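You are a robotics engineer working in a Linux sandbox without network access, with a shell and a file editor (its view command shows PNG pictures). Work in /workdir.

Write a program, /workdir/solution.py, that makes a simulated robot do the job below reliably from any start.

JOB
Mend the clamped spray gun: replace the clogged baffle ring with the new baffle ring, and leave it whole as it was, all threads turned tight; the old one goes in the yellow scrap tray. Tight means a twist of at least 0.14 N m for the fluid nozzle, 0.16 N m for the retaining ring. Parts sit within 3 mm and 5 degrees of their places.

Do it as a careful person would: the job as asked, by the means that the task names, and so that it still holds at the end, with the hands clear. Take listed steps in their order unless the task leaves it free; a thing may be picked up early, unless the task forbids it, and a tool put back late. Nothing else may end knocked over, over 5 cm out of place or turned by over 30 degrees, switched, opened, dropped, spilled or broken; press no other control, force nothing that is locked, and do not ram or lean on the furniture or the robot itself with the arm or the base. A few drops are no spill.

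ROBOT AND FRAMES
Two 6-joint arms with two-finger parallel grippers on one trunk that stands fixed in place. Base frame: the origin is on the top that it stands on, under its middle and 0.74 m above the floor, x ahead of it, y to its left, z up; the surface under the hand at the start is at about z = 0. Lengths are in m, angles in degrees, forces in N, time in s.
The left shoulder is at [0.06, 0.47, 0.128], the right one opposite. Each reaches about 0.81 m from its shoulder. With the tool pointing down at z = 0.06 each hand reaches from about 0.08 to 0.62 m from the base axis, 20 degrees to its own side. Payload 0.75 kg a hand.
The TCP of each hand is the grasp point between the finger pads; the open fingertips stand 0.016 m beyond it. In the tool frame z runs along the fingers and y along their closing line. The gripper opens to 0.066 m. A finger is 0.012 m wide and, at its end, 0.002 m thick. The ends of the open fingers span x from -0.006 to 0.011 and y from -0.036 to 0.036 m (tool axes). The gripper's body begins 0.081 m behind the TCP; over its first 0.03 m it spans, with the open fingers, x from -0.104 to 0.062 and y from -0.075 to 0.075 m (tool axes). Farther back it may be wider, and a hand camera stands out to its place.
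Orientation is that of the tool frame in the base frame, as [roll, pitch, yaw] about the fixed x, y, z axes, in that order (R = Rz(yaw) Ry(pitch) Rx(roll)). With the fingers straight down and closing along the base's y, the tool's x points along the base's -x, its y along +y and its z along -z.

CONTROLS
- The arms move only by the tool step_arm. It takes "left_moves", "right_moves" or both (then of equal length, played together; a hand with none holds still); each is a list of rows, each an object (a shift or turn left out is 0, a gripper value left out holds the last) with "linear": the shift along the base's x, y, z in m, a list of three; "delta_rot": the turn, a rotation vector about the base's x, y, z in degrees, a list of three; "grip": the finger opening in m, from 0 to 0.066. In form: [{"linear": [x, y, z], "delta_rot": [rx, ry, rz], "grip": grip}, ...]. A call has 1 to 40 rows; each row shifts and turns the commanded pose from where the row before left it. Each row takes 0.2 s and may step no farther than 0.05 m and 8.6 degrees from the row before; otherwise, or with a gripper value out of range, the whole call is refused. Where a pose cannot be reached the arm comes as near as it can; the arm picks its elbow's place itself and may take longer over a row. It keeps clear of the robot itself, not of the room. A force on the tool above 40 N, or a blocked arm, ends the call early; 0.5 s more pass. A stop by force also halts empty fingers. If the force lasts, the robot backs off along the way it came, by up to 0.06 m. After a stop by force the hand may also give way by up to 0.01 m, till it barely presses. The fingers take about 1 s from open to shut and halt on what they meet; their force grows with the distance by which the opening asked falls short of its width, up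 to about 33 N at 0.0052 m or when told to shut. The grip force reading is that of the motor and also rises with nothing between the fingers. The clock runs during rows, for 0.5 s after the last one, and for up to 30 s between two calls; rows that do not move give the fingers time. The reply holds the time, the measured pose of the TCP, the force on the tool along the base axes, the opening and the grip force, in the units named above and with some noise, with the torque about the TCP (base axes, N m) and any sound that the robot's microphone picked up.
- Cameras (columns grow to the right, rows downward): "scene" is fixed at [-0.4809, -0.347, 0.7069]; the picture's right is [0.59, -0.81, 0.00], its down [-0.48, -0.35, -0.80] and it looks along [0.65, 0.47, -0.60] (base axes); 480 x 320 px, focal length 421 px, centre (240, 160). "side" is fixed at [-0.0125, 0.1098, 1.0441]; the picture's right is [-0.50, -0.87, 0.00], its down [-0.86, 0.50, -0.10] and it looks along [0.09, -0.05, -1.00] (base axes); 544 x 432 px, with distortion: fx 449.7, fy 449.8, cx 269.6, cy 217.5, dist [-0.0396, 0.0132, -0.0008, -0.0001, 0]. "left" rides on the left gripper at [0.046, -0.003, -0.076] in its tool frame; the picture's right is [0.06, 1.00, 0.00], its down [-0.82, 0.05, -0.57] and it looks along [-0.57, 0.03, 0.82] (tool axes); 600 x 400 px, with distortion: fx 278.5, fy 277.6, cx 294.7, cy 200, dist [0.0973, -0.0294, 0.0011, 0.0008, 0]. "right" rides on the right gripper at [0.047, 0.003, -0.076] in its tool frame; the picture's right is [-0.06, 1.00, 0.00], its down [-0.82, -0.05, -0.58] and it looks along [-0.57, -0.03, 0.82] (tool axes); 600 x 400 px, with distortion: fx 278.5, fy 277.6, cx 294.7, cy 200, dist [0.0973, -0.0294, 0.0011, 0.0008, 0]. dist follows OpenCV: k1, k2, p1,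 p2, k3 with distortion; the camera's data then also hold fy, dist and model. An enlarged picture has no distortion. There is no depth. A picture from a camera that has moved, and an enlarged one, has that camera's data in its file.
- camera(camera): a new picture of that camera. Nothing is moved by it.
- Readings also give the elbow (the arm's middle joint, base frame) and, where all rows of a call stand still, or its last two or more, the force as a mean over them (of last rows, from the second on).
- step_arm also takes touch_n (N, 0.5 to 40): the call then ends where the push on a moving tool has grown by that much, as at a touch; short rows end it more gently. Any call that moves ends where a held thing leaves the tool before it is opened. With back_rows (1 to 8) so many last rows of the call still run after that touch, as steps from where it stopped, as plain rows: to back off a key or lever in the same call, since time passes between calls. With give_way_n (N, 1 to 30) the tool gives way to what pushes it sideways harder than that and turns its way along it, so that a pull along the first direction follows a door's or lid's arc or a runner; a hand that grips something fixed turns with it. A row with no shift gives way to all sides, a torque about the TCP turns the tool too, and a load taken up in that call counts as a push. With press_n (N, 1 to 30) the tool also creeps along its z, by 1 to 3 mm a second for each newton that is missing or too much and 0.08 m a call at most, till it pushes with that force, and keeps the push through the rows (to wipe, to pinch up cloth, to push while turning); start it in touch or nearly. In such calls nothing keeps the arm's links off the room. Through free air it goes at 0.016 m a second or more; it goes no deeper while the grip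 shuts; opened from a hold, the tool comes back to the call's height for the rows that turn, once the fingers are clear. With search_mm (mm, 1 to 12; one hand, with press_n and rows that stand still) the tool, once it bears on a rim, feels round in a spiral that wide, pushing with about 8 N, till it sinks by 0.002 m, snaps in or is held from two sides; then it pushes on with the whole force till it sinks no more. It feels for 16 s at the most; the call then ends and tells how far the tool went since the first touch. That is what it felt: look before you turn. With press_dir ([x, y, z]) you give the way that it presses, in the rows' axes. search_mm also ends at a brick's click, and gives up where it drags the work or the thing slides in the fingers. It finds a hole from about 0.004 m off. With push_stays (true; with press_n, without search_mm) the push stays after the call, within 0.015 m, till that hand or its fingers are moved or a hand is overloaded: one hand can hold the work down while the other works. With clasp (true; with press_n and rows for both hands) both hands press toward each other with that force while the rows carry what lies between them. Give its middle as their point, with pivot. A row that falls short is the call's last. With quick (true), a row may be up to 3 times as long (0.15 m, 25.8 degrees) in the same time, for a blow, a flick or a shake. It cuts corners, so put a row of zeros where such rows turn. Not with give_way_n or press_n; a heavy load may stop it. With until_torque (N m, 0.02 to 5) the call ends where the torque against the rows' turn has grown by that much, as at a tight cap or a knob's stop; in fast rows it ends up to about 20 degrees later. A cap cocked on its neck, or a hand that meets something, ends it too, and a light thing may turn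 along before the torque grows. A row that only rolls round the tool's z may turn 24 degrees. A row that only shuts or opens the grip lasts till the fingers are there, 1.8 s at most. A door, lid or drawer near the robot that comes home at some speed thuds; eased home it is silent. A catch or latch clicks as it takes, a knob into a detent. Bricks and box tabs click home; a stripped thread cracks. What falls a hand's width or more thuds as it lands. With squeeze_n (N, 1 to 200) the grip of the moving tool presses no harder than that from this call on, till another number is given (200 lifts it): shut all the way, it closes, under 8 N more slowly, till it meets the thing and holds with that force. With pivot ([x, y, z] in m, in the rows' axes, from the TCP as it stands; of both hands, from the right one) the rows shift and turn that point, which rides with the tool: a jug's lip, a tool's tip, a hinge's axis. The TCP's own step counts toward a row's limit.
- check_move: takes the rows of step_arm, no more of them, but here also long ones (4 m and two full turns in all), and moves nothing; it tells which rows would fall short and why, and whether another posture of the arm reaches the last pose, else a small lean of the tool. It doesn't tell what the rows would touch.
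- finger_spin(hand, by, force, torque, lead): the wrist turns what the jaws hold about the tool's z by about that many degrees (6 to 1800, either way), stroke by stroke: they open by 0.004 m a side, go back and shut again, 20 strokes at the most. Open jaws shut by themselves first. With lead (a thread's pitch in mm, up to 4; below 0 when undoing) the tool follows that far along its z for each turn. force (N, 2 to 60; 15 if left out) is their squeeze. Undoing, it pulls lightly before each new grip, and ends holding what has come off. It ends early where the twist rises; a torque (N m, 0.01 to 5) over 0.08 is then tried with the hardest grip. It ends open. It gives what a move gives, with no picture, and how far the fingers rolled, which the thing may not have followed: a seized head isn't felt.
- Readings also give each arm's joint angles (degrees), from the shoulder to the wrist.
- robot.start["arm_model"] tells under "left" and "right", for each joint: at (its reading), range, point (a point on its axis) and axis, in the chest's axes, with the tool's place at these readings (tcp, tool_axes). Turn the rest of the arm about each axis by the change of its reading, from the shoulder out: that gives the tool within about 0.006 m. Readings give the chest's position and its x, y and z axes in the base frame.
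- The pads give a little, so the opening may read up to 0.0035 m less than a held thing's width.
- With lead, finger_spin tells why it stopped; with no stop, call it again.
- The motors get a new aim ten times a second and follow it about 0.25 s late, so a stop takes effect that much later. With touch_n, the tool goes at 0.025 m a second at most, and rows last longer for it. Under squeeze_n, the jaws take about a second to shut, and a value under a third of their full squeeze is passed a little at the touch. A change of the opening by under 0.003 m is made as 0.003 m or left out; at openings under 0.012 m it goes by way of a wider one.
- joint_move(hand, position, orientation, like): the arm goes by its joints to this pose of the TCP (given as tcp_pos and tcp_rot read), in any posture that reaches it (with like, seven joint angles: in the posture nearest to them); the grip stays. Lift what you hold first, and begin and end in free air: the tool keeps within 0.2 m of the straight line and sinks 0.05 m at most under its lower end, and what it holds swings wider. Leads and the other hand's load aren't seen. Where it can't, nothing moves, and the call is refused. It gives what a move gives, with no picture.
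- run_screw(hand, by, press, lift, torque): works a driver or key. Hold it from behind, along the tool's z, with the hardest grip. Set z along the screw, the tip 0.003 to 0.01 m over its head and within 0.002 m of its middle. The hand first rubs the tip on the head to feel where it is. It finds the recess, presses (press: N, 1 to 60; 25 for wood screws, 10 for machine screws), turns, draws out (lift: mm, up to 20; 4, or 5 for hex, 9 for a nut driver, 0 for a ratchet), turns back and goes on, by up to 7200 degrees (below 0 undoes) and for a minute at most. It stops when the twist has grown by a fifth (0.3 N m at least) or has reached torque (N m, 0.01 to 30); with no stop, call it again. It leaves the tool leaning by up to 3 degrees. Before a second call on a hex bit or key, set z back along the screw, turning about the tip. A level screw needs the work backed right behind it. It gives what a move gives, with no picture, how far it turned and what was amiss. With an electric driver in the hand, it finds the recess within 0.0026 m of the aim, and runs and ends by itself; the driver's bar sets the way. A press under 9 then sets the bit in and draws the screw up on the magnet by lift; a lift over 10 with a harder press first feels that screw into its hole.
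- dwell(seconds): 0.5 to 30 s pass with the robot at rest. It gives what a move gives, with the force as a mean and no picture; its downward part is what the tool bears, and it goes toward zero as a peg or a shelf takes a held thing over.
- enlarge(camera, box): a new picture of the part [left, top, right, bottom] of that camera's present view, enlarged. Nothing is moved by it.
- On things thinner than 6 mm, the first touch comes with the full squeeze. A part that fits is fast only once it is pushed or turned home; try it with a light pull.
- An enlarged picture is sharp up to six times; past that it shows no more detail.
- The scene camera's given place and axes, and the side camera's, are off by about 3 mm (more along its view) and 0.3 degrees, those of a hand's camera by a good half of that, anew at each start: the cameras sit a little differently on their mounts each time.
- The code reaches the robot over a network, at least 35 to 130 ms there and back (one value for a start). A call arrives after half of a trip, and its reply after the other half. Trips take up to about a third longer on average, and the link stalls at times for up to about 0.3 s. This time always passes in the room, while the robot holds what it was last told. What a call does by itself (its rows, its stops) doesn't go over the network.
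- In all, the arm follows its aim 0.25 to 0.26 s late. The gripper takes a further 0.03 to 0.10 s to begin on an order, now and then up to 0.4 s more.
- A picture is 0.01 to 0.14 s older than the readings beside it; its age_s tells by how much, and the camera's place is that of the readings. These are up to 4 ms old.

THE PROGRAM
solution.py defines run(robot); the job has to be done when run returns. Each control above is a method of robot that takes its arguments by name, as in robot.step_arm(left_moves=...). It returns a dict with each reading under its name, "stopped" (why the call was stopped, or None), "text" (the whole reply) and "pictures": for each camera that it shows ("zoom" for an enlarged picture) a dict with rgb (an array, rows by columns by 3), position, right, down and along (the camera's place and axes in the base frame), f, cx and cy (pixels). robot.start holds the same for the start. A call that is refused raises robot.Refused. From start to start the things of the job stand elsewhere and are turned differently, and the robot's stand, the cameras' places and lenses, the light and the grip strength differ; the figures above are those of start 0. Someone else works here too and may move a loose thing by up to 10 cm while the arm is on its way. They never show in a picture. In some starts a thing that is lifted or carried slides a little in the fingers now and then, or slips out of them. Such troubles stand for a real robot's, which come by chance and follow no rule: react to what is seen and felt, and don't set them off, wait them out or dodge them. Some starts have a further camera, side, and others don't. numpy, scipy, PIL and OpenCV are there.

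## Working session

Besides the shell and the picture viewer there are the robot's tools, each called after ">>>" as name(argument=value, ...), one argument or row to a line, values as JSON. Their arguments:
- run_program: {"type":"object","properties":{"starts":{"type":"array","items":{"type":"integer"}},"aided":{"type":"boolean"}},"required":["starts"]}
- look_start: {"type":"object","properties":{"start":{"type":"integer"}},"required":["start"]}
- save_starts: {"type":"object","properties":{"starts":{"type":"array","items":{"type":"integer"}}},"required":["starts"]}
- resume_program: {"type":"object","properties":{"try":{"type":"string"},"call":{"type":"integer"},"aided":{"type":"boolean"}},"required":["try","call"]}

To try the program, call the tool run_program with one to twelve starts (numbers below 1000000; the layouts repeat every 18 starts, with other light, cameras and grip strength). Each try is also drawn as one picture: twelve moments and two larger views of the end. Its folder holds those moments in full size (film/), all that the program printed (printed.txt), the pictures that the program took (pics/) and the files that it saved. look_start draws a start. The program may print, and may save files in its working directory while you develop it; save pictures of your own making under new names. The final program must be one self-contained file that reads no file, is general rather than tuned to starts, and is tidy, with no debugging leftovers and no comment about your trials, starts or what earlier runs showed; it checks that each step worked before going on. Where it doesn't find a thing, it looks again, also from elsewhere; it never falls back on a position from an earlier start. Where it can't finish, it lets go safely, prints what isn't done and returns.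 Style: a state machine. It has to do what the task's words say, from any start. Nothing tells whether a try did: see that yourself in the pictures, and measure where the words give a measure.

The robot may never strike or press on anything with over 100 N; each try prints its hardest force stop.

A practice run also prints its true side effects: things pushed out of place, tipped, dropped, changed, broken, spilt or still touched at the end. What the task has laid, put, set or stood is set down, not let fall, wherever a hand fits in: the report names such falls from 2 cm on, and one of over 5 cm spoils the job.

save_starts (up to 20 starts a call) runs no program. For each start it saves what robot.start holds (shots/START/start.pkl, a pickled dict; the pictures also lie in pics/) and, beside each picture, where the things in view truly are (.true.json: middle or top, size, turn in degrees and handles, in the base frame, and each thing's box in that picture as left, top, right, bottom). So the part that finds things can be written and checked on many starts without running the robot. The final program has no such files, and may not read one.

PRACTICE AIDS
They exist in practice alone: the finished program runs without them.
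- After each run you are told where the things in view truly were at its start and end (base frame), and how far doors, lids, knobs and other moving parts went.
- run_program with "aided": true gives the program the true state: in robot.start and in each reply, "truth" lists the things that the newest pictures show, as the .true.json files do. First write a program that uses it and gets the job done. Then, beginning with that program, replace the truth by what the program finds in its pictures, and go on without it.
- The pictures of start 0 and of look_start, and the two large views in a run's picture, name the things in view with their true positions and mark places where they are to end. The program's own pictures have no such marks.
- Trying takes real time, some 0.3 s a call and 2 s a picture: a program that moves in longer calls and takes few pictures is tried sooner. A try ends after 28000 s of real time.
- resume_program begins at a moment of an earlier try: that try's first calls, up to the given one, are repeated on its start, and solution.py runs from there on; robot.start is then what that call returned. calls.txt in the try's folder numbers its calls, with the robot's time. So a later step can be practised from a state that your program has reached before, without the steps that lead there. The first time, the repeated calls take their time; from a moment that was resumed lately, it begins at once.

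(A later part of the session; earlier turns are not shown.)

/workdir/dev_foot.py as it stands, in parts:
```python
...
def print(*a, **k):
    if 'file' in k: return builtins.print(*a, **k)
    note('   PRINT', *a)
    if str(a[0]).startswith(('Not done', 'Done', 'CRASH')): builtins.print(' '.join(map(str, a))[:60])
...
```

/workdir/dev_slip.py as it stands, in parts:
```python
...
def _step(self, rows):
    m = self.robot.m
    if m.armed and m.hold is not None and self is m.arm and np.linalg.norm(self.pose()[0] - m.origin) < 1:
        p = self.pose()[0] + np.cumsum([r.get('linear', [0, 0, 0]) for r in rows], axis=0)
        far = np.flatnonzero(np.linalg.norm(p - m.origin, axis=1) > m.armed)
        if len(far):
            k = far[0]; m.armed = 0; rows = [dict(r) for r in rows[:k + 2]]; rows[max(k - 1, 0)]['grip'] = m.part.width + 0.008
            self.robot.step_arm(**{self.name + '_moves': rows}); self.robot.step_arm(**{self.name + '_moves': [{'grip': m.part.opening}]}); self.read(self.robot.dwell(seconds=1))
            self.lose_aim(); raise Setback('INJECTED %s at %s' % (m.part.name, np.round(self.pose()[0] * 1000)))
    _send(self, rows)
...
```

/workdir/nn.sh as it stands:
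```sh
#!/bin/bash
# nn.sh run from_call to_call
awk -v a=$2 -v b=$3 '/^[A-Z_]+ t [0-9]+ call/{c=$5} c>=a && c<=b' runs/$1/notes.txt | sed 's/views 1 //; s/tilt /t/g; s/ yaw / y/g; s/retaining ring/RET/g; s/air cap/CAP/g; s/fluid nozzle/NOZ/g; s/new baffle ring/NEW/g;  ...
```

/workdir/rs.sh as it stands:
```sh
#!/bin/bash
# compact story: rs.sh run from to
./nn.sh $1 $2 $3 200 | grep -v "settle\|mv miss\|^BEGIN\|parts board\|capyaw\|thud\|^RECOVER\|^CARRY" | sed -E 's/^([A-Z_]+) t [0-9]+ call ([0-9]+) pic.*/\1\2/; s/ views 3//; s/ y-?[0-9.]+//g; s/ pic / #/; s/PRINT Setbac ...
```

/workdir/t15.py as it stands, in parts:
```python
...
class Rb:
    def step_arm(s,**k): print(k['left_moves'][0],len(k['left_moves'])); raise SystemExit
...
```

>>> run_program(
  starts=[80,81,82,83,84,85,86,87,88,89],
  aided=true,
)

```text
start 80: the program ran to its end; ended at 1754 s after 829 calls; force stops 0; side effects: none; picture: runs/032_start80/film.png
truly, at the start (base frame, m): new baffle ring middle [0.005, 0.24, 0.005], turned 123.0 degrees; air cap middle [0.129, 0.04, 0.155], turned -90.0 degrees; retaining ring middle [0.129, 0.04, 0.136], turned -90.0 degrees; scrap top [0.021, -0.223, 0.004], turned -79.0 degrees; spray gun leaflet middle [0.334, -0.008, 0.133], turned -98.0 degrees; gun parts board middle [0.107, 0.247, 0.014], turned -89.0 degrees; clamped spray gun middle [0.129, 0.01, 0.068], turned -90.0 degrees
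truly, at the end (base frame, m): new baffle ring middle [0.129, 0.041, 0.135], turned 139.0 degrees; air cap middle [0.136, 0.262, 0.028], turned -120.0 degrees; fluid nozzle middle [0.129, 0.04, 0.145], turned 98.0 degrees; retaining ring middle [0.086, 0.214, 0.024], turned -35.0 degrees; clogged baffle ring middle [0.018, -0.226, 0.009], turned -75.0 degrees; scrap top [0.021, -0.223, 0.004], turned -79.0 degrees; gun parts board middle [0.107, 0.247, 0.014], turned -89.0 degrees; spray gun leaflet middle [0.334, -0.008, 0.133], turned -98.0 degrees; clamped spray gun middle [0.129, 0.01, 0.068], turned -90.0 degrees; yellow scrap tray middle [0.021, -0.223, 0.015], turned -79.0 degrees
Not done: fluid nozzle not fitted; air cap not fitted; retai

start 81: the program ran to its end; ended at 774 s after 373 calls; force stops 0; side effects: none; picture: runs/032_start81/film.png
truly, at the start (base frame, m): new baffle ring middle [0.054, 0.267, 0.017], turned 144.0 degrees; air cap middle [0.129, -0.01, 0.155], turned -90.0 degrees; retaining ring middle [0.129, -0.01, 0.136], turned -90.0 degrees; scrap top [0.018, -0.258, 0.004], turned -122.0 degrees; spray gun leaflet middle [0.334, -0.066, 0.133], turned -88.0 degrees; clamped spray gun middle [0.129, -0.04, 0.068], turned -90.0 degrees; gun parts board middle [0.126, 0.241, 0.014], turned -88.0 degrees; yellow scrap tray middle [0.018, -0.258, 0.015], turned -122.0 degrees
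truly, at the end (base frame, m): new baffle ring middle [0.054, 0.267, 0.017], turned 144.0 degrees; air cap middle [0.143, 0.254, 0.028], turned -100.0 degrees; fluid nozzle middle [0.179, 0.114, 0.013], turned 27.0 degrees; retaining ring middle [0.106, 0.203, 0.024], turned -35.0 degrees; clogged baffle ring middle [0.012, -0.263, 0.009], turned 136.0 degrees; scrap top [0.018, -0.258, 0.004], turned -122.0 degrees; gun parts board middle [0.126, 0.241, 0.014], turned -88.0 degrees; spray gun leaflet middle [0.334, -0.066, 0.133], turned -88.0 degrees; yellow scrap tray middle [0.018, -0.258, 0.015], turned -122.0 degrees; clamped spray gun middle [0.129, -0.04, 0.068], turned -90.0 degrees
Not done: clogged baffle ring not put in the scrap tray; new

start 82: the program ran to its end; ended at 1032 s after 690 calls; force stops 0; side effects: none; picture: runs/032_start82/film.png
truly, at the start (base frame, m): new baffle ring middle [0.159, 0.204, 0.017], turned -52.0 degrees; air cap middle [0.179, 0.04, 0.155], turned -90.0 degrees; retaining ring middle [0.179, 0.04, 0.136], turned -90.0 degrees; scrap top [0.074, -0.217, 0.004], turned -71.0 degrees; spray gun leaflet middle [0.401, 0.049, 0.133], turned -87.0 degrees; clamped spray gun middle [0.179, 0.01, 0.068], turned -90.0 degrees; gun parts board middle [0.167, 0.253, 0.014], turned -89.0 degrees; yellow scrap tray middle [0.074, -0.217, 0.015], turned -71.0 degrees
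truly, at the end (base frame, m): new baffle ring middle [0.179, 0.039, 0.135], turned -180.0 degrees; air cap middle [0.179, 0.04, 0.155], turned -91.0 degrees; fluid nozzle middle [0.179, 0.04, 0.142], turned -172.0 degrees; retaining ring middle [0.179, 0.04, 0.136], turned -90.0 degrees; clogged baffle ring middle [0.073, -0.212, 0.009], turned -89.0 degrees; scrap top [0.074, -0.217, 0.004], turned -71.0 degrees; gun parts board middle [0.167, 0.253, 0.014], turned -89.0 degrees; spray gun leaflet middle [0.401, 0.049, 0.133], turned -87.0 degrees; clamped spray gun middle [0.179, 0.01, 0.068], turned -90.0 degrees; yellow scrap tray middle [0.074, -0.217, 0.015], turned -71.0 degrees
Done.

start 83: the program ran to its end; ended at 478 s after 262 calls; force stops 0; side effects: none; picture: runs/032_start83/film.png
truly, at the start (base frame, m): new baffle ring middle [0.064, 0.293, 0.012], turned -7.0 degrees; air cap middle [0.129, -0.01, 0.155], turned -90.0 degrees; retaining ring middle [0.129, -0.01, 0.136], turned -90.0 degrees; scrap top [0.058, -0.261, 0.004], turned -65.0 degrees; spray gun leaflet middle [0.338, 0.007, 0.133], turned -81.0 degrees; clamped spray gun middle [0.129, -0.04, 0.068], turned -90.0 degrees; gun parts board middle [0.081, 0.202, 0.014], turned -56.0 degrees; yellow scrap tray middle [0.058, -0.261, 0.015], turned -65.0 degrees
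truly, at the end (base frame, m): new baffle ring middle [0.064, 0.293, 0.012], turned -7.0 degrees; air cap middle [0.078, 0.216, 0.028], turned -77.0 degrees; fluid nozzle middle [0.122, 0.031, 0.024], turned 87.0 degrees; retaining ring middle [0.089, 0.157, 0.024], turned -115.0 degrees; clogged baffle ring middle [0.129, -0.01, 0.135], turned -90.0 degrees; scrap top [0.058, -0.261, 0.004], turned -65.0 degrees; gun parts board middle [0.081, 0.202, 0.014], turned -56.0 degrees; spray gun leaflet middle [0.338, 0.007, 0.133], turned -81.0 degrees; yellow scrap tray middle [0.058, -0.261, 0.015], turned -65.0 degrees; clamped spray gun middle [0.129, -0.04, 0.068], turned -90.0 degrees
Not done: fluid nozzle not stood in the socket; clogged baff

start 84: the program ran to its end; ended at 1196 s after 762 calls; force stops 0; side effects: none; picture: runs/032_start84/film.png
truly, at the start (base frame, m): new baffle ring middle [0.084, 0.194, 0.017], turned -80.0 degrees; air cap middle [0.179, 0.04, 0.155], turned -90.0 degrees; retaining ring middle [0.179, 0.04, 0.136], turned -90.0 degrees; scrap top [0.106, -0.204, 0.004], turned -82.0 degrees; spray gun leaflet middle [0.396, 0.062, 0.133], turned -98.0 degrees; clamped spray gun middle [0.179, 0.01, 0.068], turned -90.0 degrees; gun parts board middle [0.104, 0.245, 0.014], turned -119.0 degrees; lacquer bottle middle [0.179, -0.71, 0.02], turned -180.0 degrees; red touch-up bottle middle [0.079, -0.7, 0.02], turned -180.0 degrees
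truly, at the end (base frame, m): new baffle ring middle [0.179, 0.039, 0.135], turned -135.0 degrees; air cap middle [0.179, 0.04, 0.156], turned -90.0 degrees; fluid nozzle middle [0.179, 0.04, 0.142], turned 180.0 degrees; retaining ring middle [0.179, 0.04, 0.136], turned -95.0 degrees; clogged baffle ring middle [0.105, -0.2, 0.009], turned -88.0 degrees; scrap top [0.106, -0.204, 0.004], turned -82.0 degrees; gun parts board middle [0.104, 0.245, 0.014], turned -119.0 degrees; spray gun leaflet middle [0.396, 0.062, 0.133], turned -98.0 degrees; clamped spray gun middle [0.179, 0.01, 0.068], turned -90.0 degrees; yellow scrap tray middle [0.106, -0.204, 0.015], turned -82.0 degrees
Done.

start 85: the program ran to its end; ended at 1214 s after 808 calls; force stops 0; side effects: none; picture: runs/032_start85/film.png
truly, at the start (base frame, m): new baffle ring middle [0.017, 0.227, 0.014], turned -109.0 degrees; air cap middle [0.129, 0.04, 0.155], turned -90.0 degrees; retaining ring middle [0.129, 0.04, 0.136], turned -90.0 degrees; scrap top [0.03, -0.196, 0.004], turned -110.0 degrees; spray gun leaflet middle [0.346, 0.035, 0.133], turned -94.0 degrees; gun parts board middle [0.107, 0.211, 0.014], turned -96.0 degrees; clamped spray gun middle [0.129, 0.01, 0.068], turned -90.0 degrees; lacquer bottle middle [0.129, -0.71, 0.02], turned -180.0 degrees
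truly, at the end (base frame, m): new baffle ring middle [0.129, 0.039, 0.135], turned -90.0 degrees; air cap middle [0.129, 0.04, 0.155], turned -89.0 degrees; fluid nozzle middle [0.129, 0.04, 0.142], turned 100.0 degrees; retaining ring middle [0.129, 0.04, 0.136], turned -76.0 degrees; clogged baffle ring middle [0.028, -0.197, 0.009], turned -75.0 degrees; scrap top [0.03, -0.196, 0.004], turned -110.0 degrees; gun parts board middle [0.107, 0.21, 0.014], turned -97.0 degrees; spray gun leaflet middle [0.346, 0.035, 0.133], turned -94.0 degrees; clamped spray gun middle [0.129, 0.01, 0.068], turned -90.0 degrees; yellow scrap tray middle [0.03, -0.196, 0.015], turned -110.0 degrees
Done.

start 86: the program ran to its end; ended at 544 s after 298 calls; force stops 0; side effects: gn worn was dropped, not set down; picture: runs/032_start86/film.png
truly, at the start (base frame, m): new baffle ring middle [0.159, 0.184, 0.017], turned 112.0 degrees; air cap middle [0.179, 0.04, 0.155], turned -90.0 degrees; retaining ring middle [0.179, 0.04, 0.136], turned -90.0 degrees; scrap top [0.14, -0.238, 0.004], turned -58.0 degrees; spray gun leaflet middle [0.353, 0.052, 0.133], turned -91.0 degrees; clamped spray gun middle [0.179, 0.01, 0.068], turned -90.0 degrees; yellow scrap tray middle [0.14, -0.238, 0.015], turned -58.0 degrees; gun parts board middle [0.129, 0.24, 0.014], turned -74.0 degrees
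truly, at the end (base frame, m): new baffle ring middle [0.159, 0.184, 0.017], turned 112.0 degrees; air cap middle [0.206, 0.166, 0.014], turned 18.0 degrees; fluid nozzle middle [0.176, 0.217, 0.031], turned -134.0 degrees; retaining ring middle [0.116, 0.227, 0.024], turned -61.0 degrees; clogged baffle ring middle [0.254, -0.015, 0.016], turned -157.0 degrees; scrap top [0.14, -0.238, 0.004], turned -58.0 degrees; gun parts board middle [0.129, 0.24, 0.014], turned -74.0 degrees; spray gun leaflet middle [0.353, 0.052, 0.133], turned -91.0 degrees; yellow scrap tray middle [0.14, -0.238, 0.015], turned -58.0 degrees; clamped spray gun middle [0.179, 0.01, 0.068], turned -90.0 degrees
Not done: clogged baffle ring not put in the scrap tray; new

start 87: the program ran to its end; ended at 1850 s after 1123 calls; force stops 0; side effects: none; picture: runs/032_start87/film.png
truly, at the start (base frame, m): new baffle ring middle [0.08, 0.283, 0.014], turned -31.0 degrees; air cap middle [0.179, 0.04, 0.155], turned -90.0 degrees; retaining ring middle [0.179, 0.04, 0.136], turned -90.0 degrees; scrap top [0.118, -0.202, 0.004], turned -94.0 degrees; spray gun leaflet middle [0.394, 0.061, 0.133], turned -96.0 degrees; clamped spray gun middle [0.179, 0.01, 0.068], turned -90.0 degrees; gun parts board middle [0.163, 0.24, 0.014], turned -102.0 degrees; yellow scrap tray middle [0.118, -0.202, 0.015], turned -94.0 degrees
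truly, at the end (base frame, m): new baffle ring middle [0.179, 0.04, 0.135], turned 44.0 degrees; air cap middle [0.179, 0.04, 0.156], turned 90.0 degrees; fluid nozzle middle [0.179, 0.04, 0.142], turned -27.0 degrees; retaining ring middle [0.179, 0.04, 0.136], turned -77.0 degrees; clogged baffle ring middle [0.12, -0.197, 0.009], turned -89.0 degrees; scrap top [0.118, -0.202, 0.004], turned -94.0 degrees; gun parts board middle [0.163, 0.24, 0.014], turned -101.0 degrees; spray gun leaflet middle [0.395, 0.061, 0.133], turned -96.0 degrees; clamped spray gun middle [0.179, 0.01, 0.068], turned -90.0 degrees; yellow scrap tray middle [0.118, -0.202, 0.015], turned -94.0 degrees
Done.

start 88: the program ran to its end; ended at 1183 s after 769 calls; force stops 0; side effects: none; picture: runs/032_start88/film.png
truly, at the start (base frame, m): new baffle ring middle [0.123, 0.255, 0.017], turned -20.0 degrees; air cap middle [0.129, -0.01, 0.155], turned -90.0 degrees; retaining ring middle [0.129, -0.01, 0.136], turned -90.0 degrees; scrap top [0.035, -0.237, 0.004], turned -82.0 degrees; spray gun leaflet middle [0.306, -0.036, 0.133], turned -93.0 degrees; clamped spray gun middle [0.129, -0.04, 0.068], turned -90.0 degrees; gun parts board middle [0.077, 0.203, 0.014], turned -99.0 degrees; yellow scrap tray middle [0.035, -0.237, 0.015], turned -82.0 degrees
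truly, at the end (base frame, m): new baffle ring middle [0.129, -0.009, 0.135], turned -46.0 degrees; air cap middle [0.129, -0.01, 0.156], turned -87.0 degrees; fluid nozzle middle [0.129, -0.01, 0.142], turned -90.0 degrees; retaining ring middle [0.129, -0.01, 0.136], turned -163.0 degrees; clogged baffle ring middle [0.034, -0.235, 0.009], turned -159.0 degrees; scrap top [0.035, -0.237, 0.004], turned -82.0 degrees; gun parts board middle [0.077, 0.203, 0.014], turned -99.0 degrees; spray gun leaflet middle [0.306, -0.036, 0.133], turned -93.0 degrees; yellow scrap tray middle [0.035, -0.237, 0.015], turned -82.0 degrees; clamped spray gun middle [0.129, -0.04, 0.068], turned -90.0 degrees
Done.

start 89: the program ran to its end; ended at 1676 s after 1247 calls; force stops 0; side effects: none; picture: runs/032_start89/film.png
truly, at the start (base frame, m): new baffle ring middle [0.021, 0.295, 0.017], turned -113.0 degrees; air cap middle [0.129, 0.04, 0.155], turned -90.0 degrees; retaining ring middle [0.129, 0.04, 0.136], turned -90.0 degrees; scrap top [0.043, -0.196, 0.004], turned -99.0 degrees; spray gun leaflet middle [0.318, 0.016, 0.133], turned -90.0 degrees; gun parts board middle [0.094, 0.245, 0.014], turned -94.0 degrees; clamped spray gun middle [0.129, 0.01, 0.068], turned -90.0 degrees
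truly, at the end (base frame, m): new baffle ring middle [0.129, 0.04, 0.135], turned -136.0 degrees; air cap middle [0.129, 0.04, 0.156], turned -87.0 degrees; fluid nozzle middle [0.129, 0.04, 0.142], turned -93.0 degrees; retaining ring middle [0.129, 0.04, 0.136], turned -29.0 degrees; clogged baffle ring middle [0.038, -0.195, 0.009], turned -69.0 degrees; scrap top [0.043, -0.196, 0.004], turned -99.0 degrees; gun parts board middle [0.094, 0.246, 0.014], turned -94.0 degrees; spray gun leaflet middle [0.318, 0.016, 0.133], turned -90.0 degrees; clamped spray gun middle [0.129, 0.01, 0.068], turned -90.0 degrees; yellow scrap tray middle [0.043, -0.196, 0.015], turned -99.0 degrees
Done.
```

```bash
cd /workdir; python3 sm.py 032 | sed 's/; commanded pose is now measured[^;]*//; s/stopped in row//g; s/(left hand)://g; s/INJECTED/INJ/g' | cut -c1-520
```

```text
032_start80 FAIL 1753.9 829 F14  | check_ground@141 INJ CAP at [127.  42. 219.]; check_mount@242 INJ NOZ at [147. 146. 221.]; search@249 NOZ/sock; verify@439 NOZ is not where it was expected; search@445 NOZ/aside; search@503 NOZ/sock; examine@553 NOZ is nowhere to be seen; approach@609 NOZ has tipped in fingers; tighten@655 fingers do not get round NOZ ...8 more
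032_start81 FAIL 774.2 373 F10  | check_mount@193 INJ NOZ at [177.  99. 218.]; search@200 NOZ/sock; check_ground@243 INJ OLD at [ 113. -150.  219.]; search@250 OLD/tray; ! 294  32 (right hand): held thing left tool; check_ground@293 right arm was stopped:  32 (right hand): held thing left; search@298 OLD/tray; examine@318 OLD is nowhere to be seen; search@324 OLD/tray ...4 more
032_start82 OK 1032.4 690 F15 .15/.24/.33 .24/.29/.47 | ! 133  7  held thing left tool; lift@132 left arm was stopped:  7  held thing left to; check_mount@221 INJ NOZ at [208. 157. 220.]; search@228 NOZ/sock; check_mount@309 INJ NEW at [162. 201. 139.]; search@316 NEW/fitted 
032_start83 FAIL 477.6 262 F10  | check_mount@203 INJ NOZ at [135.  26. 217.]; search@210 NOZ/sock; locate@240 hand has no room at NOZ; locate@243 hand has no room at NOZ; locate@246 hand has no room at NOZ; locate@249 hand has no room at NOZ; locate@252 hand has no room at NOZ; locate@255 hand has no room at NOZ; locate@258 hand has no room at NOZ ...1 more
032_start84 OK 1196.5 762 F13 .31/.21/.27 .14/.27/.33 | check_mount@209 INJ NOZ at [160. 167. 222.]; search@216 NOZ/sock; verify@350 NOZ is not where it was expected; search@360 NOZ/aside; approach@402 NOZ has tipped in fingers; check_mount@559 INJ CAP at [ 48. 238. 195.]; search@566 CAP/fitted 
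032_start85 OK 1214.2 808 F13 .09/.21/.31 .15/.31/.58 | check_mount@208 INJ NOZ at [155. 137. 221.]; search@215 NOZ/sock; search@366 NEW/fitted; check_mount@400 INJ NEW at [-29. 283. 132.]; search@407 NEW/fitted 
032_start86 FAIL 544.2 298 F13  | check_ground@133 INJ CAP at [178. 183. 219.]; search@140 CAP/aside; check_ground@249 INJ OLD at [214. -78. 218.]; search@256 OLD/tray; locate@276 hand has no room at OLD; locate@279 hand has no room at OLD; locate@282 hand has no room at OLD; locate@285 hand has no room at OLD; locate@288 hand has no room at OLD ...3 more
032_start87 OK 1850.1 1123 F14 .19/.29/.23 .29/.20/.56 .26/.34/.78 | check_ground@141 INJ CAP at [178. 177. 218.]; search@148 CAP/aside; check_mount@213 INJ NOZ at [197.  81. 217.]; search@220 NOZ/sock; search@370 NOZ/sock; search@564 CAP/fitted; search@587 CAP/fitted; verify@713 The CAP does not sit right yet.; inspect@879 The CAP has turned. ...1 more
032_start88 OK 1182.6 769 F15 .17/.34/.23 .32/.27/.70 | check_ground@99 INJ RET at [142.  69. 219.]; search@106 RET/aside; check_ground@246 INJ OLD at [  88. -153.  217.]; search@253 OLD/tray; find_place@289 place for OLD had to be sought again 
032_start89 OK 1676.1 1247 F13 .27/.15/.30 .31/.26/.50 .17/.28/.51 .25/.33/.81 | check_mount@201 INJ NOZ at [132.  37. 223.]; ! 228  5  held thing left tool; unscrew@211 left arm was stopped:  5  held thing left to; check_ground@320 INJ OLD at [133.  35. 228.]; inspect@719 The CAP has turned.; verify@789 The CAP does not sit right yet.; search@826 RET/fitted; inspect@987 The CAP has turned.; verify@1071 The CAP does not sit right yet. 
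```

```bash
cd /workdir && ./rs.sh 032_start80 420 680 200 | sed 's/grasp [^|]*| //g'; ./nn.sh 032_start80 655 675 120 | grep "mv miss\|settle" | head -8; echo ====; ./rs.sh 032_start81 250 350 200
```

```text
LIFT424 | NOZ [80 133 48] t139 sup 0.40 #101 TRUE [76 142] z 12 t131 | grasp
CHECK_GROUND426 APPROACH428 | NOZ [65 121 61] t130 sup 0.42 #103 TRUE [63 133] z 27 t122 | NOZ [69 120 34] t122 sup 0.58 #104 TRUE [65 132] z 3 t122
LOWER433 VERIFY439 | NOZ None #105 TRUE [55 129] z -8 t131 | the NOZ is not where it was expected
LOCATE443 | NOZ None #106 TRUE [55 129] z -8 t131
SEARCH445 | leads [52 130] [178 92] [178 -70] [336 -400] [216 -124] TRUE [0.055, 0.129, 0.013]
EXAMINE459 | NOZ [49 116 23] t130 sup 0.42 #116 TRUE [55 129] z -8 t131
LOCATE466 | NOZ [48 117 24 ] t130 sup 0.50 #117 TRUE [55 129] z -8 t131
LOCATE468 | NOZ [49 114 23] t133 sup 0.45 #118 TRUE [55 129] z -8 t131
LOCATE470 | NOZ [48 116 24] t131 sup 0.63 #119 TRUE [55 129] z -8 t131
PICK472 | NOZ [48 116 24] t130 sup 0.54 #120 TRUE [55 129] z -8 t131
LIFT485 | NOZ [43 118 49] t129 sup 0.54 #121 TRUE [49 131] z 18 t130 | grasp 0.30 
CHECK_GROUND487 APPROACH489 | NOZ [-27 211 39] t67 sup 0.53 #123 TRUE [-8 216] z 31 t68 | NOZ [-28 209 18] t68 sup 0.54 #124 TRUE [-9 214] z 9 t68
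LOWER494 VERIFY500 | NOZ [-24 207 8] t88 sup 0.30 #125 TRUE [-6 214] z 0 t90
LOCATE501 | NOZ None #126 TRUE [-6 214] z 0 t90
SEARCH503 | leads [-6 216] [158 90] [76 -60] [74 -42] [178 -52] TRUE [-0.006, 0.214, 0.01]
EXAMINE517 | NOZ None #136 TRUE [-6 214] z 0 t90
EXAMINE524 | NOZ None #139 TRUE [-6 214] z 0 t90
EXAMINE531 | NOZ None #142 TRUE [-6 214] z 0 t90
EXAMINE537 | NOZ None views 2 #144 TRUE [-6 214] z 0 t90
EXAMINE541 | NOZ None #147 TRUE [-6 214] z 0 t90
EXAMINE547 | NOZ None #150 TRUE [-6 214] z 0 t90
EXAMINE553 | the NOZ is nowhere to be seen
LOCATE556 | NOZ [-25 206 9] t89 sup 0.46 #151 TRUE [-6 214] z 0 t90
LOCATE558 | NOZ [-25 207 10] t90 sup 0.51 #152 TRUE [-6 214] z 0 t90
PICK560 | NOZ [-24 206 10 ] t89 sup 0.47 #153 TRUE [-6 214] z 0 t90
LIFT574 | NOZ [-23 208 34] t89 sup 0.60 #154 TRUE [-4 215] z 25 t90 | grasp 0.89 
CHECK_GROUND576 APPROACH579 | NOZ [25 153 38] t68 sup 0.64 #156 TRUE [13 147] z 29 t68 | NOZ None #157 TRUE [16 146] z 5 t68 | NOZ [28 153 14] t68 sup 0.60 #157 TRUE [16 146] z 5 t68
LOWER584 VERIFY590 | NOZ [26 146 2] t65 sup 0.53 #158 TRUE [15 139] z -8 t65
LOCATE591 | NOZ [25 146 3] t65 sup 0.66 #159 TRUE [15 139] z -8 t65
LOCATE593 | NOZ [25 146 3] t64 sup 0.61 #160 TRUE [15 139] z -8 t65
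PICK595 | NOZ [25 146 3] t65 sup 0.63 #161 TRUE [15 139] z -8 t65
LIFT605 | NOZ [24 146 19] t52 sup 0.35 #162 TRUE [16 137] z 13 t65
CHECK_MOUNT607 | NEW [126 41 130] t0 sup 0.83 #163 TRUE [129 40] z 130 t0
APPROACH609 | NOZ [131 43 171] t12 sup 0.82 #164 TRUE [131 45] z 169 t13 | the NOZ has tipped in the fingers
CHECK_MOUNT612 | NEW [126 41 130] t0 sup 0.80 #165 TRUE [129 40] z 130 t0
APPROACH614 | NOZ [123 45 170] t0 sup 0.79 #166 TRUE [127 44] z 170 t1 | NOZ [124 44 146] t1 sup 0.77 #167 TRUE [128 43] z 147 t1
LOWER633 VERIFY654 | NOZ [126 41 127] t0 sup 0.86 #168 TRUE [129 40] z 128 t0
TIGHTEN655 | the fingers do not get round the NOZ
LOCATE674 | NOZ [125 40 127] t0 sup 0.79 #169 TRUE [129 40] z 128 t0
VERIFY676 | NOZ [125 40 128] t0 sup 0.80 #170 TRUE [129 40] z 128 t0
TIGHTEN677 | the fingers do not get round the NOZ

 mv miss [-2.8 3.8 -2.8] F [0.3, -1.5, 3.6] open 35.8
 settle 14 [-0. -1.4 1.2] [-0.4 -0.1 0.4] FAILED
 mv miss [-0.3 5.1 -6.8] F [-0.4, 1.5, -4.4] open 35.8
====

SEARCH250 | leads [100 -340] TRUE [0.092, -0.334, 0.016]
EXAMINE264 | OLD [102 -340 17 ] t89 sup 0.73 views 2 #72 TRUE [92 -334] z 0 t90
LOCATE269 | grasp -0.27 slant 85 lean 30 | OLD [93 -333 15] t89 sup 0.80 #73 TRUE [92 -334] z 0 t90 | grasp -0.35 slant 95 lean 30 | OLD [102 -339 15] t89 sup 0.66 #74 TRUE [92 -334] z 0 t90 | grasp -
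PICK278 | grasp -0.31 slant 100 lean 32 | OLD [102 -339 16] t89 sup 0.65 #76 TRUE [92 -334] z 0 t90
LIFT291 | OLD [98 -342 37] t87 sup 0.47 #77 TRUE [91 -337] z 22 t90
CHECK_GROUND293 | ! 294 stopped in row 32 (right hand): the held thing left the tool; the commanded pose is now the measured one | the right arm was stopped: stopped in row 32 (right hand): the held t
SEARCH298 | leads TRUE [0.012, -0.263, 0.009]
EXAMINE312 | OLD None #87 TRUE [12 -263] z 4 t0
EXAMINE318 | the OLD is nowhere to be seen
LOCATE321 | OLD None #88 TRUE [12 -263] z 4 t0
SEARCH324 | leads TRUE [0.012, -0.263, 0.009]
EXAMINE338 | OLD None #98 TRUE [12 -263] z 4 t0
EXAMINE344 | the OLD is nowhere to be seen
LOCATE347 | OLD None #99 TRUE [12 -263] z 4 t0
SEARCH349 | leads TRUE [0.012, -0.263, 0.009]
```

```bash
cd /workdir && ./nn.sh 032_start80 455 720 110 | grep "mv miss\|settle\|^PICK\|^LOWER\|^TIGHT\|^EXAM\|!" | sed -E 's/ t [0-9]+ call ([0-9]+) pic.*/\1/; s/ F \[.*//; s/mv miss //' | tr '\n' ' ' | cut -c1-2500; echo; grep -v step_arm runs/032_start80/calls.txt | grep -v "enlarge\|camera" | tail -8
```

```text
EXAMINE459 PICK472  settle 3 [-0.2 0.6 0.2] [-0.1 -0.1 -0.1]   [0.1 -0.8 1. ]  settle 2 [0.4 -0.3 -0. ] [0.2 -0.1 -0.4]   [-0.4 1.4 -0.8]  [-1. 1.3 -2.3]  [-1.7 0.2 -1. ]  [-1.1 0.9 -0.5] LOWER494  [0.5 0.2 1. ]  settle 0 [-0.5 -0.2 -1. ] [0.4 0.1 0.3]   [-0.4 -0.7 0.8]  [-1.7 -0.9 0.6] EXAMINE517 EXAMINE524 EXAMINE531 EXAMINE537 EXAMINE541 EXAMINE547 EXAMINE553  [-1. 5.9 -9. ] PICK560  settle 2 [-0.7 -0.5 0.5] [-0. -0. 0.4]   [1.1 1. 0.2]  settle 5 [-0.2 -0.3 0.8] [-0. -0.1 0.2]   [0.5 1.1 -0.9]  [0.4 1. -0.3]  [0.6 1. -0.3] LOWER584  [-0.1 -1.5 -0.6]  settle 0 [0.1 1.5 0.6] [0.4 0. -0.2]   [-0.6 -0.8 -0.7]  [-0.6 -0.6 -0.7] PICK595  settle 2 [-0.5 -0.5 1.4] [-0.3 0. 0. ]   [-1. 0.3 -0.3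]  settle 1 [0.2 -0. 0.2] [0.5 0. -0.1]   [0.2 0.1 -1.6]  [0.4 -1.6 -0.7]  [0.5 0.9 -2.3]  [-3. 4. -6.3]  settle 14 [0.8 -1.2 2.8] [-0.5 -0. -0.2] FAILED LOWER633  [-2.2 2.3 -2.5]  settle 14 [0.9 -1.2 1.6] [-0.3 0.1 0.1] FAILED  [-0.5 -0.4 -3.1]  [-0.5 -0.1 -4.2]  [-0.5 -0.1 0.3] TIGHTEN655  [-2.8 3.8 -2.8]  settle 14 [-0. -1.4 1.2] [-0.4 -0.1 0.4] FAILED  [-0.3 5.1 -6.8] TIGHTEN677  [-2.2 4.9 -4.4]  settle 14 [-0.8 -3.7 3.8] [-0.7 0.1 0.2] FAILED  [-0.2 5. -7.3] TIGHTEN699  [0.3 5.8 -2.4]  settle 14 [0.5 -2.3 2.5] [-0.5 -0. 0. ] FAILED  [-1.2 6.2 -9. ] 

1 0.8 s joint_move
3 4.5 s joint_move
144 233.3 s dwell
148 236.9 s joint_move
245 367.6 s dwell
249 371.3 s joint_move
```

```bash
cd /workdir && ./rs.sh 032_start83 210 243 250; ./rs.sh 032_start86 256 279 250; python3 - <<'E'
import cv2,glob,numpy as np
fs=[sorted(glob.glob('runs/032_start%d/film/*'%s))[k] for s,k in ((83,-1),(86,-1),(86,4),(83,3))]
ims=[cv2.imread(f) for f in fs]; print([i.shape for i in ims])
cv2.imwrite('view/a.png',np.vstack([np.hstack(ims[:2]),np.hstack(ims[2:])]))
E
```

```text
SEARCH210 | leads [174 -112] [110 36] [70 -84] [398 246] [74 -58] TRUE [0.122, 0.031, 0.024]
EXAMINE224 | NOZ None views 2 #58 TRUE [122 31] z 10 t90
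EXAMINE228 | NOZ None #61 TRUE [122 31] z 10 t90
EXAMINE234 | NOZ [134 29 23] t89 sup 0.44 #64 TRUE [122 31] z 10 t90
LOCATE240 | grasp -1.29 slant 90 lean 30 | the hand has no room at the NOZ
LOCATE243 | grasp -1.29 slant 90 lean 30 | the hand has no room at the NOZ


SEARCH256 | leads [248 -12] TRUE [0.254, -0.015, 0.016]
EXAMINE270 | OLD [261 -14 9] t55 sup 0.44 #75 TRUE [254 -15] z -3 t57
LOCATE276 | grasp -2.66 slant 65 lean 13 | the hand has no room at the OLD
LOCATE279 | grasp -2.66 slant 65 lean 13 | the hand has no room at the OLD

[(400, 640, 3), (400, 640, 3), (400, 640, 3), (400, 640, 3)]
```

View /workdir/view/a.png

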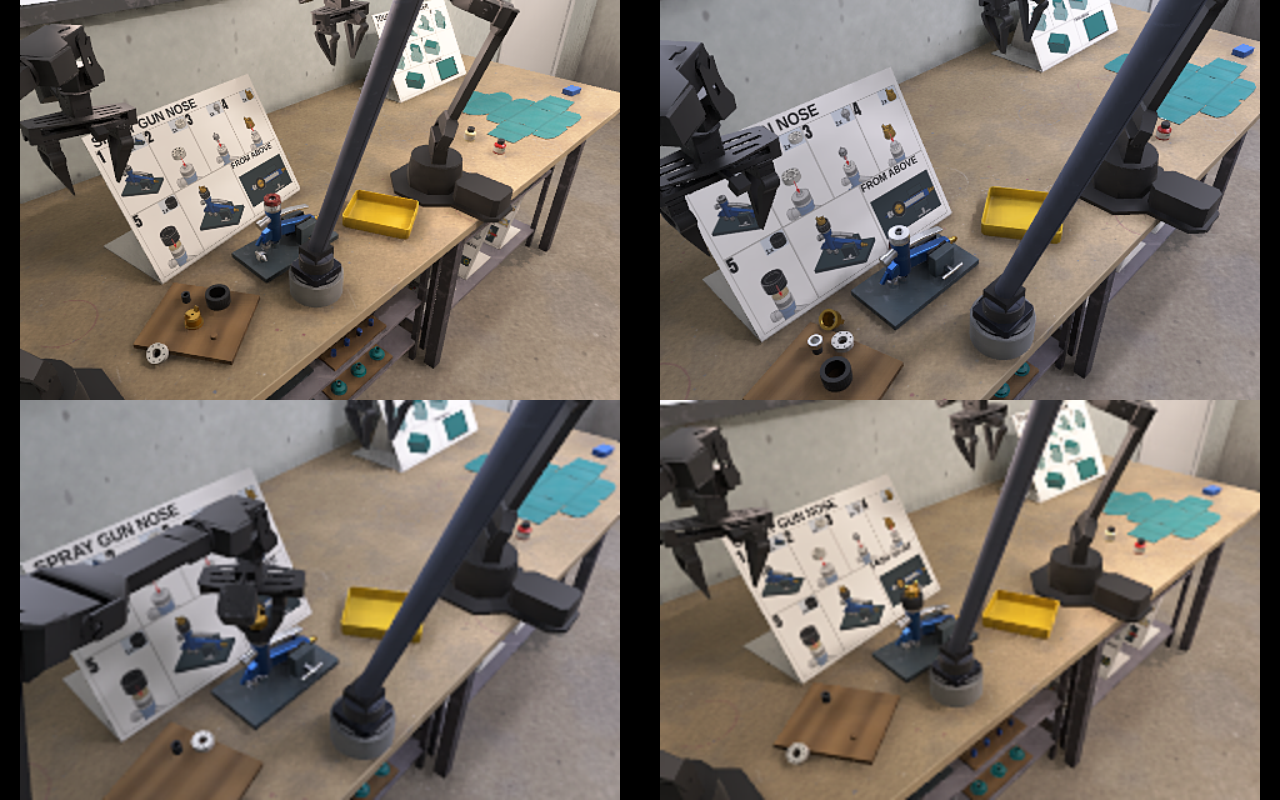

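```bash
cd /workdir && cat > solution.py <<'E'
import numpy as np, cv2
def run(robot):
    ims=[]
    r=robot.step_arm(left_moves=[{'linear':[-0.02,0.0,-0.03]}]*5)
    for k in range(4):
        p=robot.start['pictures']['scene']; t=np.array(r['left_tcp_pos'])+[0,0,0.08]-p['position']
        u=p['cx']+p['f']*t@p['right']/(t@p['along']); v=p['cy']+p['f']*t@p['down']/(t@p['along'])
        im=robot.enlarge(camera='scene',box=[int(max(u-75,0)),int(max(v-60,0)),int(u+75),int(v+60)])['pictures']['zoom']['rgb']
        ims.append(cv2.resize((255*(np.asarray(im)/255.)**0.6).astype(np.uint8),(500,400)))
        print(r['left_tcp_rot'])
        r=robot.step_arm(left_moves=[{'delta_rot':[0,0,-7.5]}]*6)
    cv2.imwrite('hand.png',np.vstack([np.hstack(ims[:2]),np.hstack(ims[2:])])[...,::-1])
E
```

```text
(no output)
```

>>> run_program(
  starts=[0],
  aided=true,
)

```text
start 0: the program ran to its end; ended at 9 s after 9 calls; force stops 0; side effects: none; picture: runs/033_start0/film.png
truly, at the start (base frame, m): new baffle ring middle [0.111, 0.226, 0.017], turned -48.0 degrees; air cap middle [0.179, 0.04, 0.155], turned -90.0 degrees; retaining ring middle [0.179, 0.04, 0.136], turned -90.0 degrees; scrap top [0.135, -0.203, 0.004], turned -83.0 degrees; spray gun leaflet middle [0.397, 0.097, 0.133], turned -104.0 degrees; clamped spray gun middle [0.179, 0.01, 0.068], turned -90.0 degrees; gun parts board middle [0.143, 0.277, 0.014], turned -84.0 degrees; yellow scrap tray middle [0.135, -0.203, 0.015], turned -83.0 degrees
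truly, at the end (base frame, m): new baffle ring middle [0.111, 0.226, 0.017], turned -48.0 degrees; air cap middle [0.179, 0.04, 0.155], turned -90.0 degrees; retaining ring middle [0.179, 0.04, 0.136], turned -90.0 degrees; scrap top [0.135, -0.203, 0.004], turned -83.0 degrees; gun parts board middle [0.143, 0.277, 0.014], turned -84.0 degrees; spray gun leaflet middle [0.397, 0.097, 0.133], turned -104.0 degrees; clamped spray gun middle [0.179, 0.01, 0.068], turned -90.0 degrees; yellow scrap tray middle [0.135, -0.203, 0.015], turned -83.0 degrees
[178.8, -0.7, -179.9]
[179.7, -1.2, 135.5]
[-179.3, -1.0, 90.2]
[-178.5, -0.2, 45.6]
```

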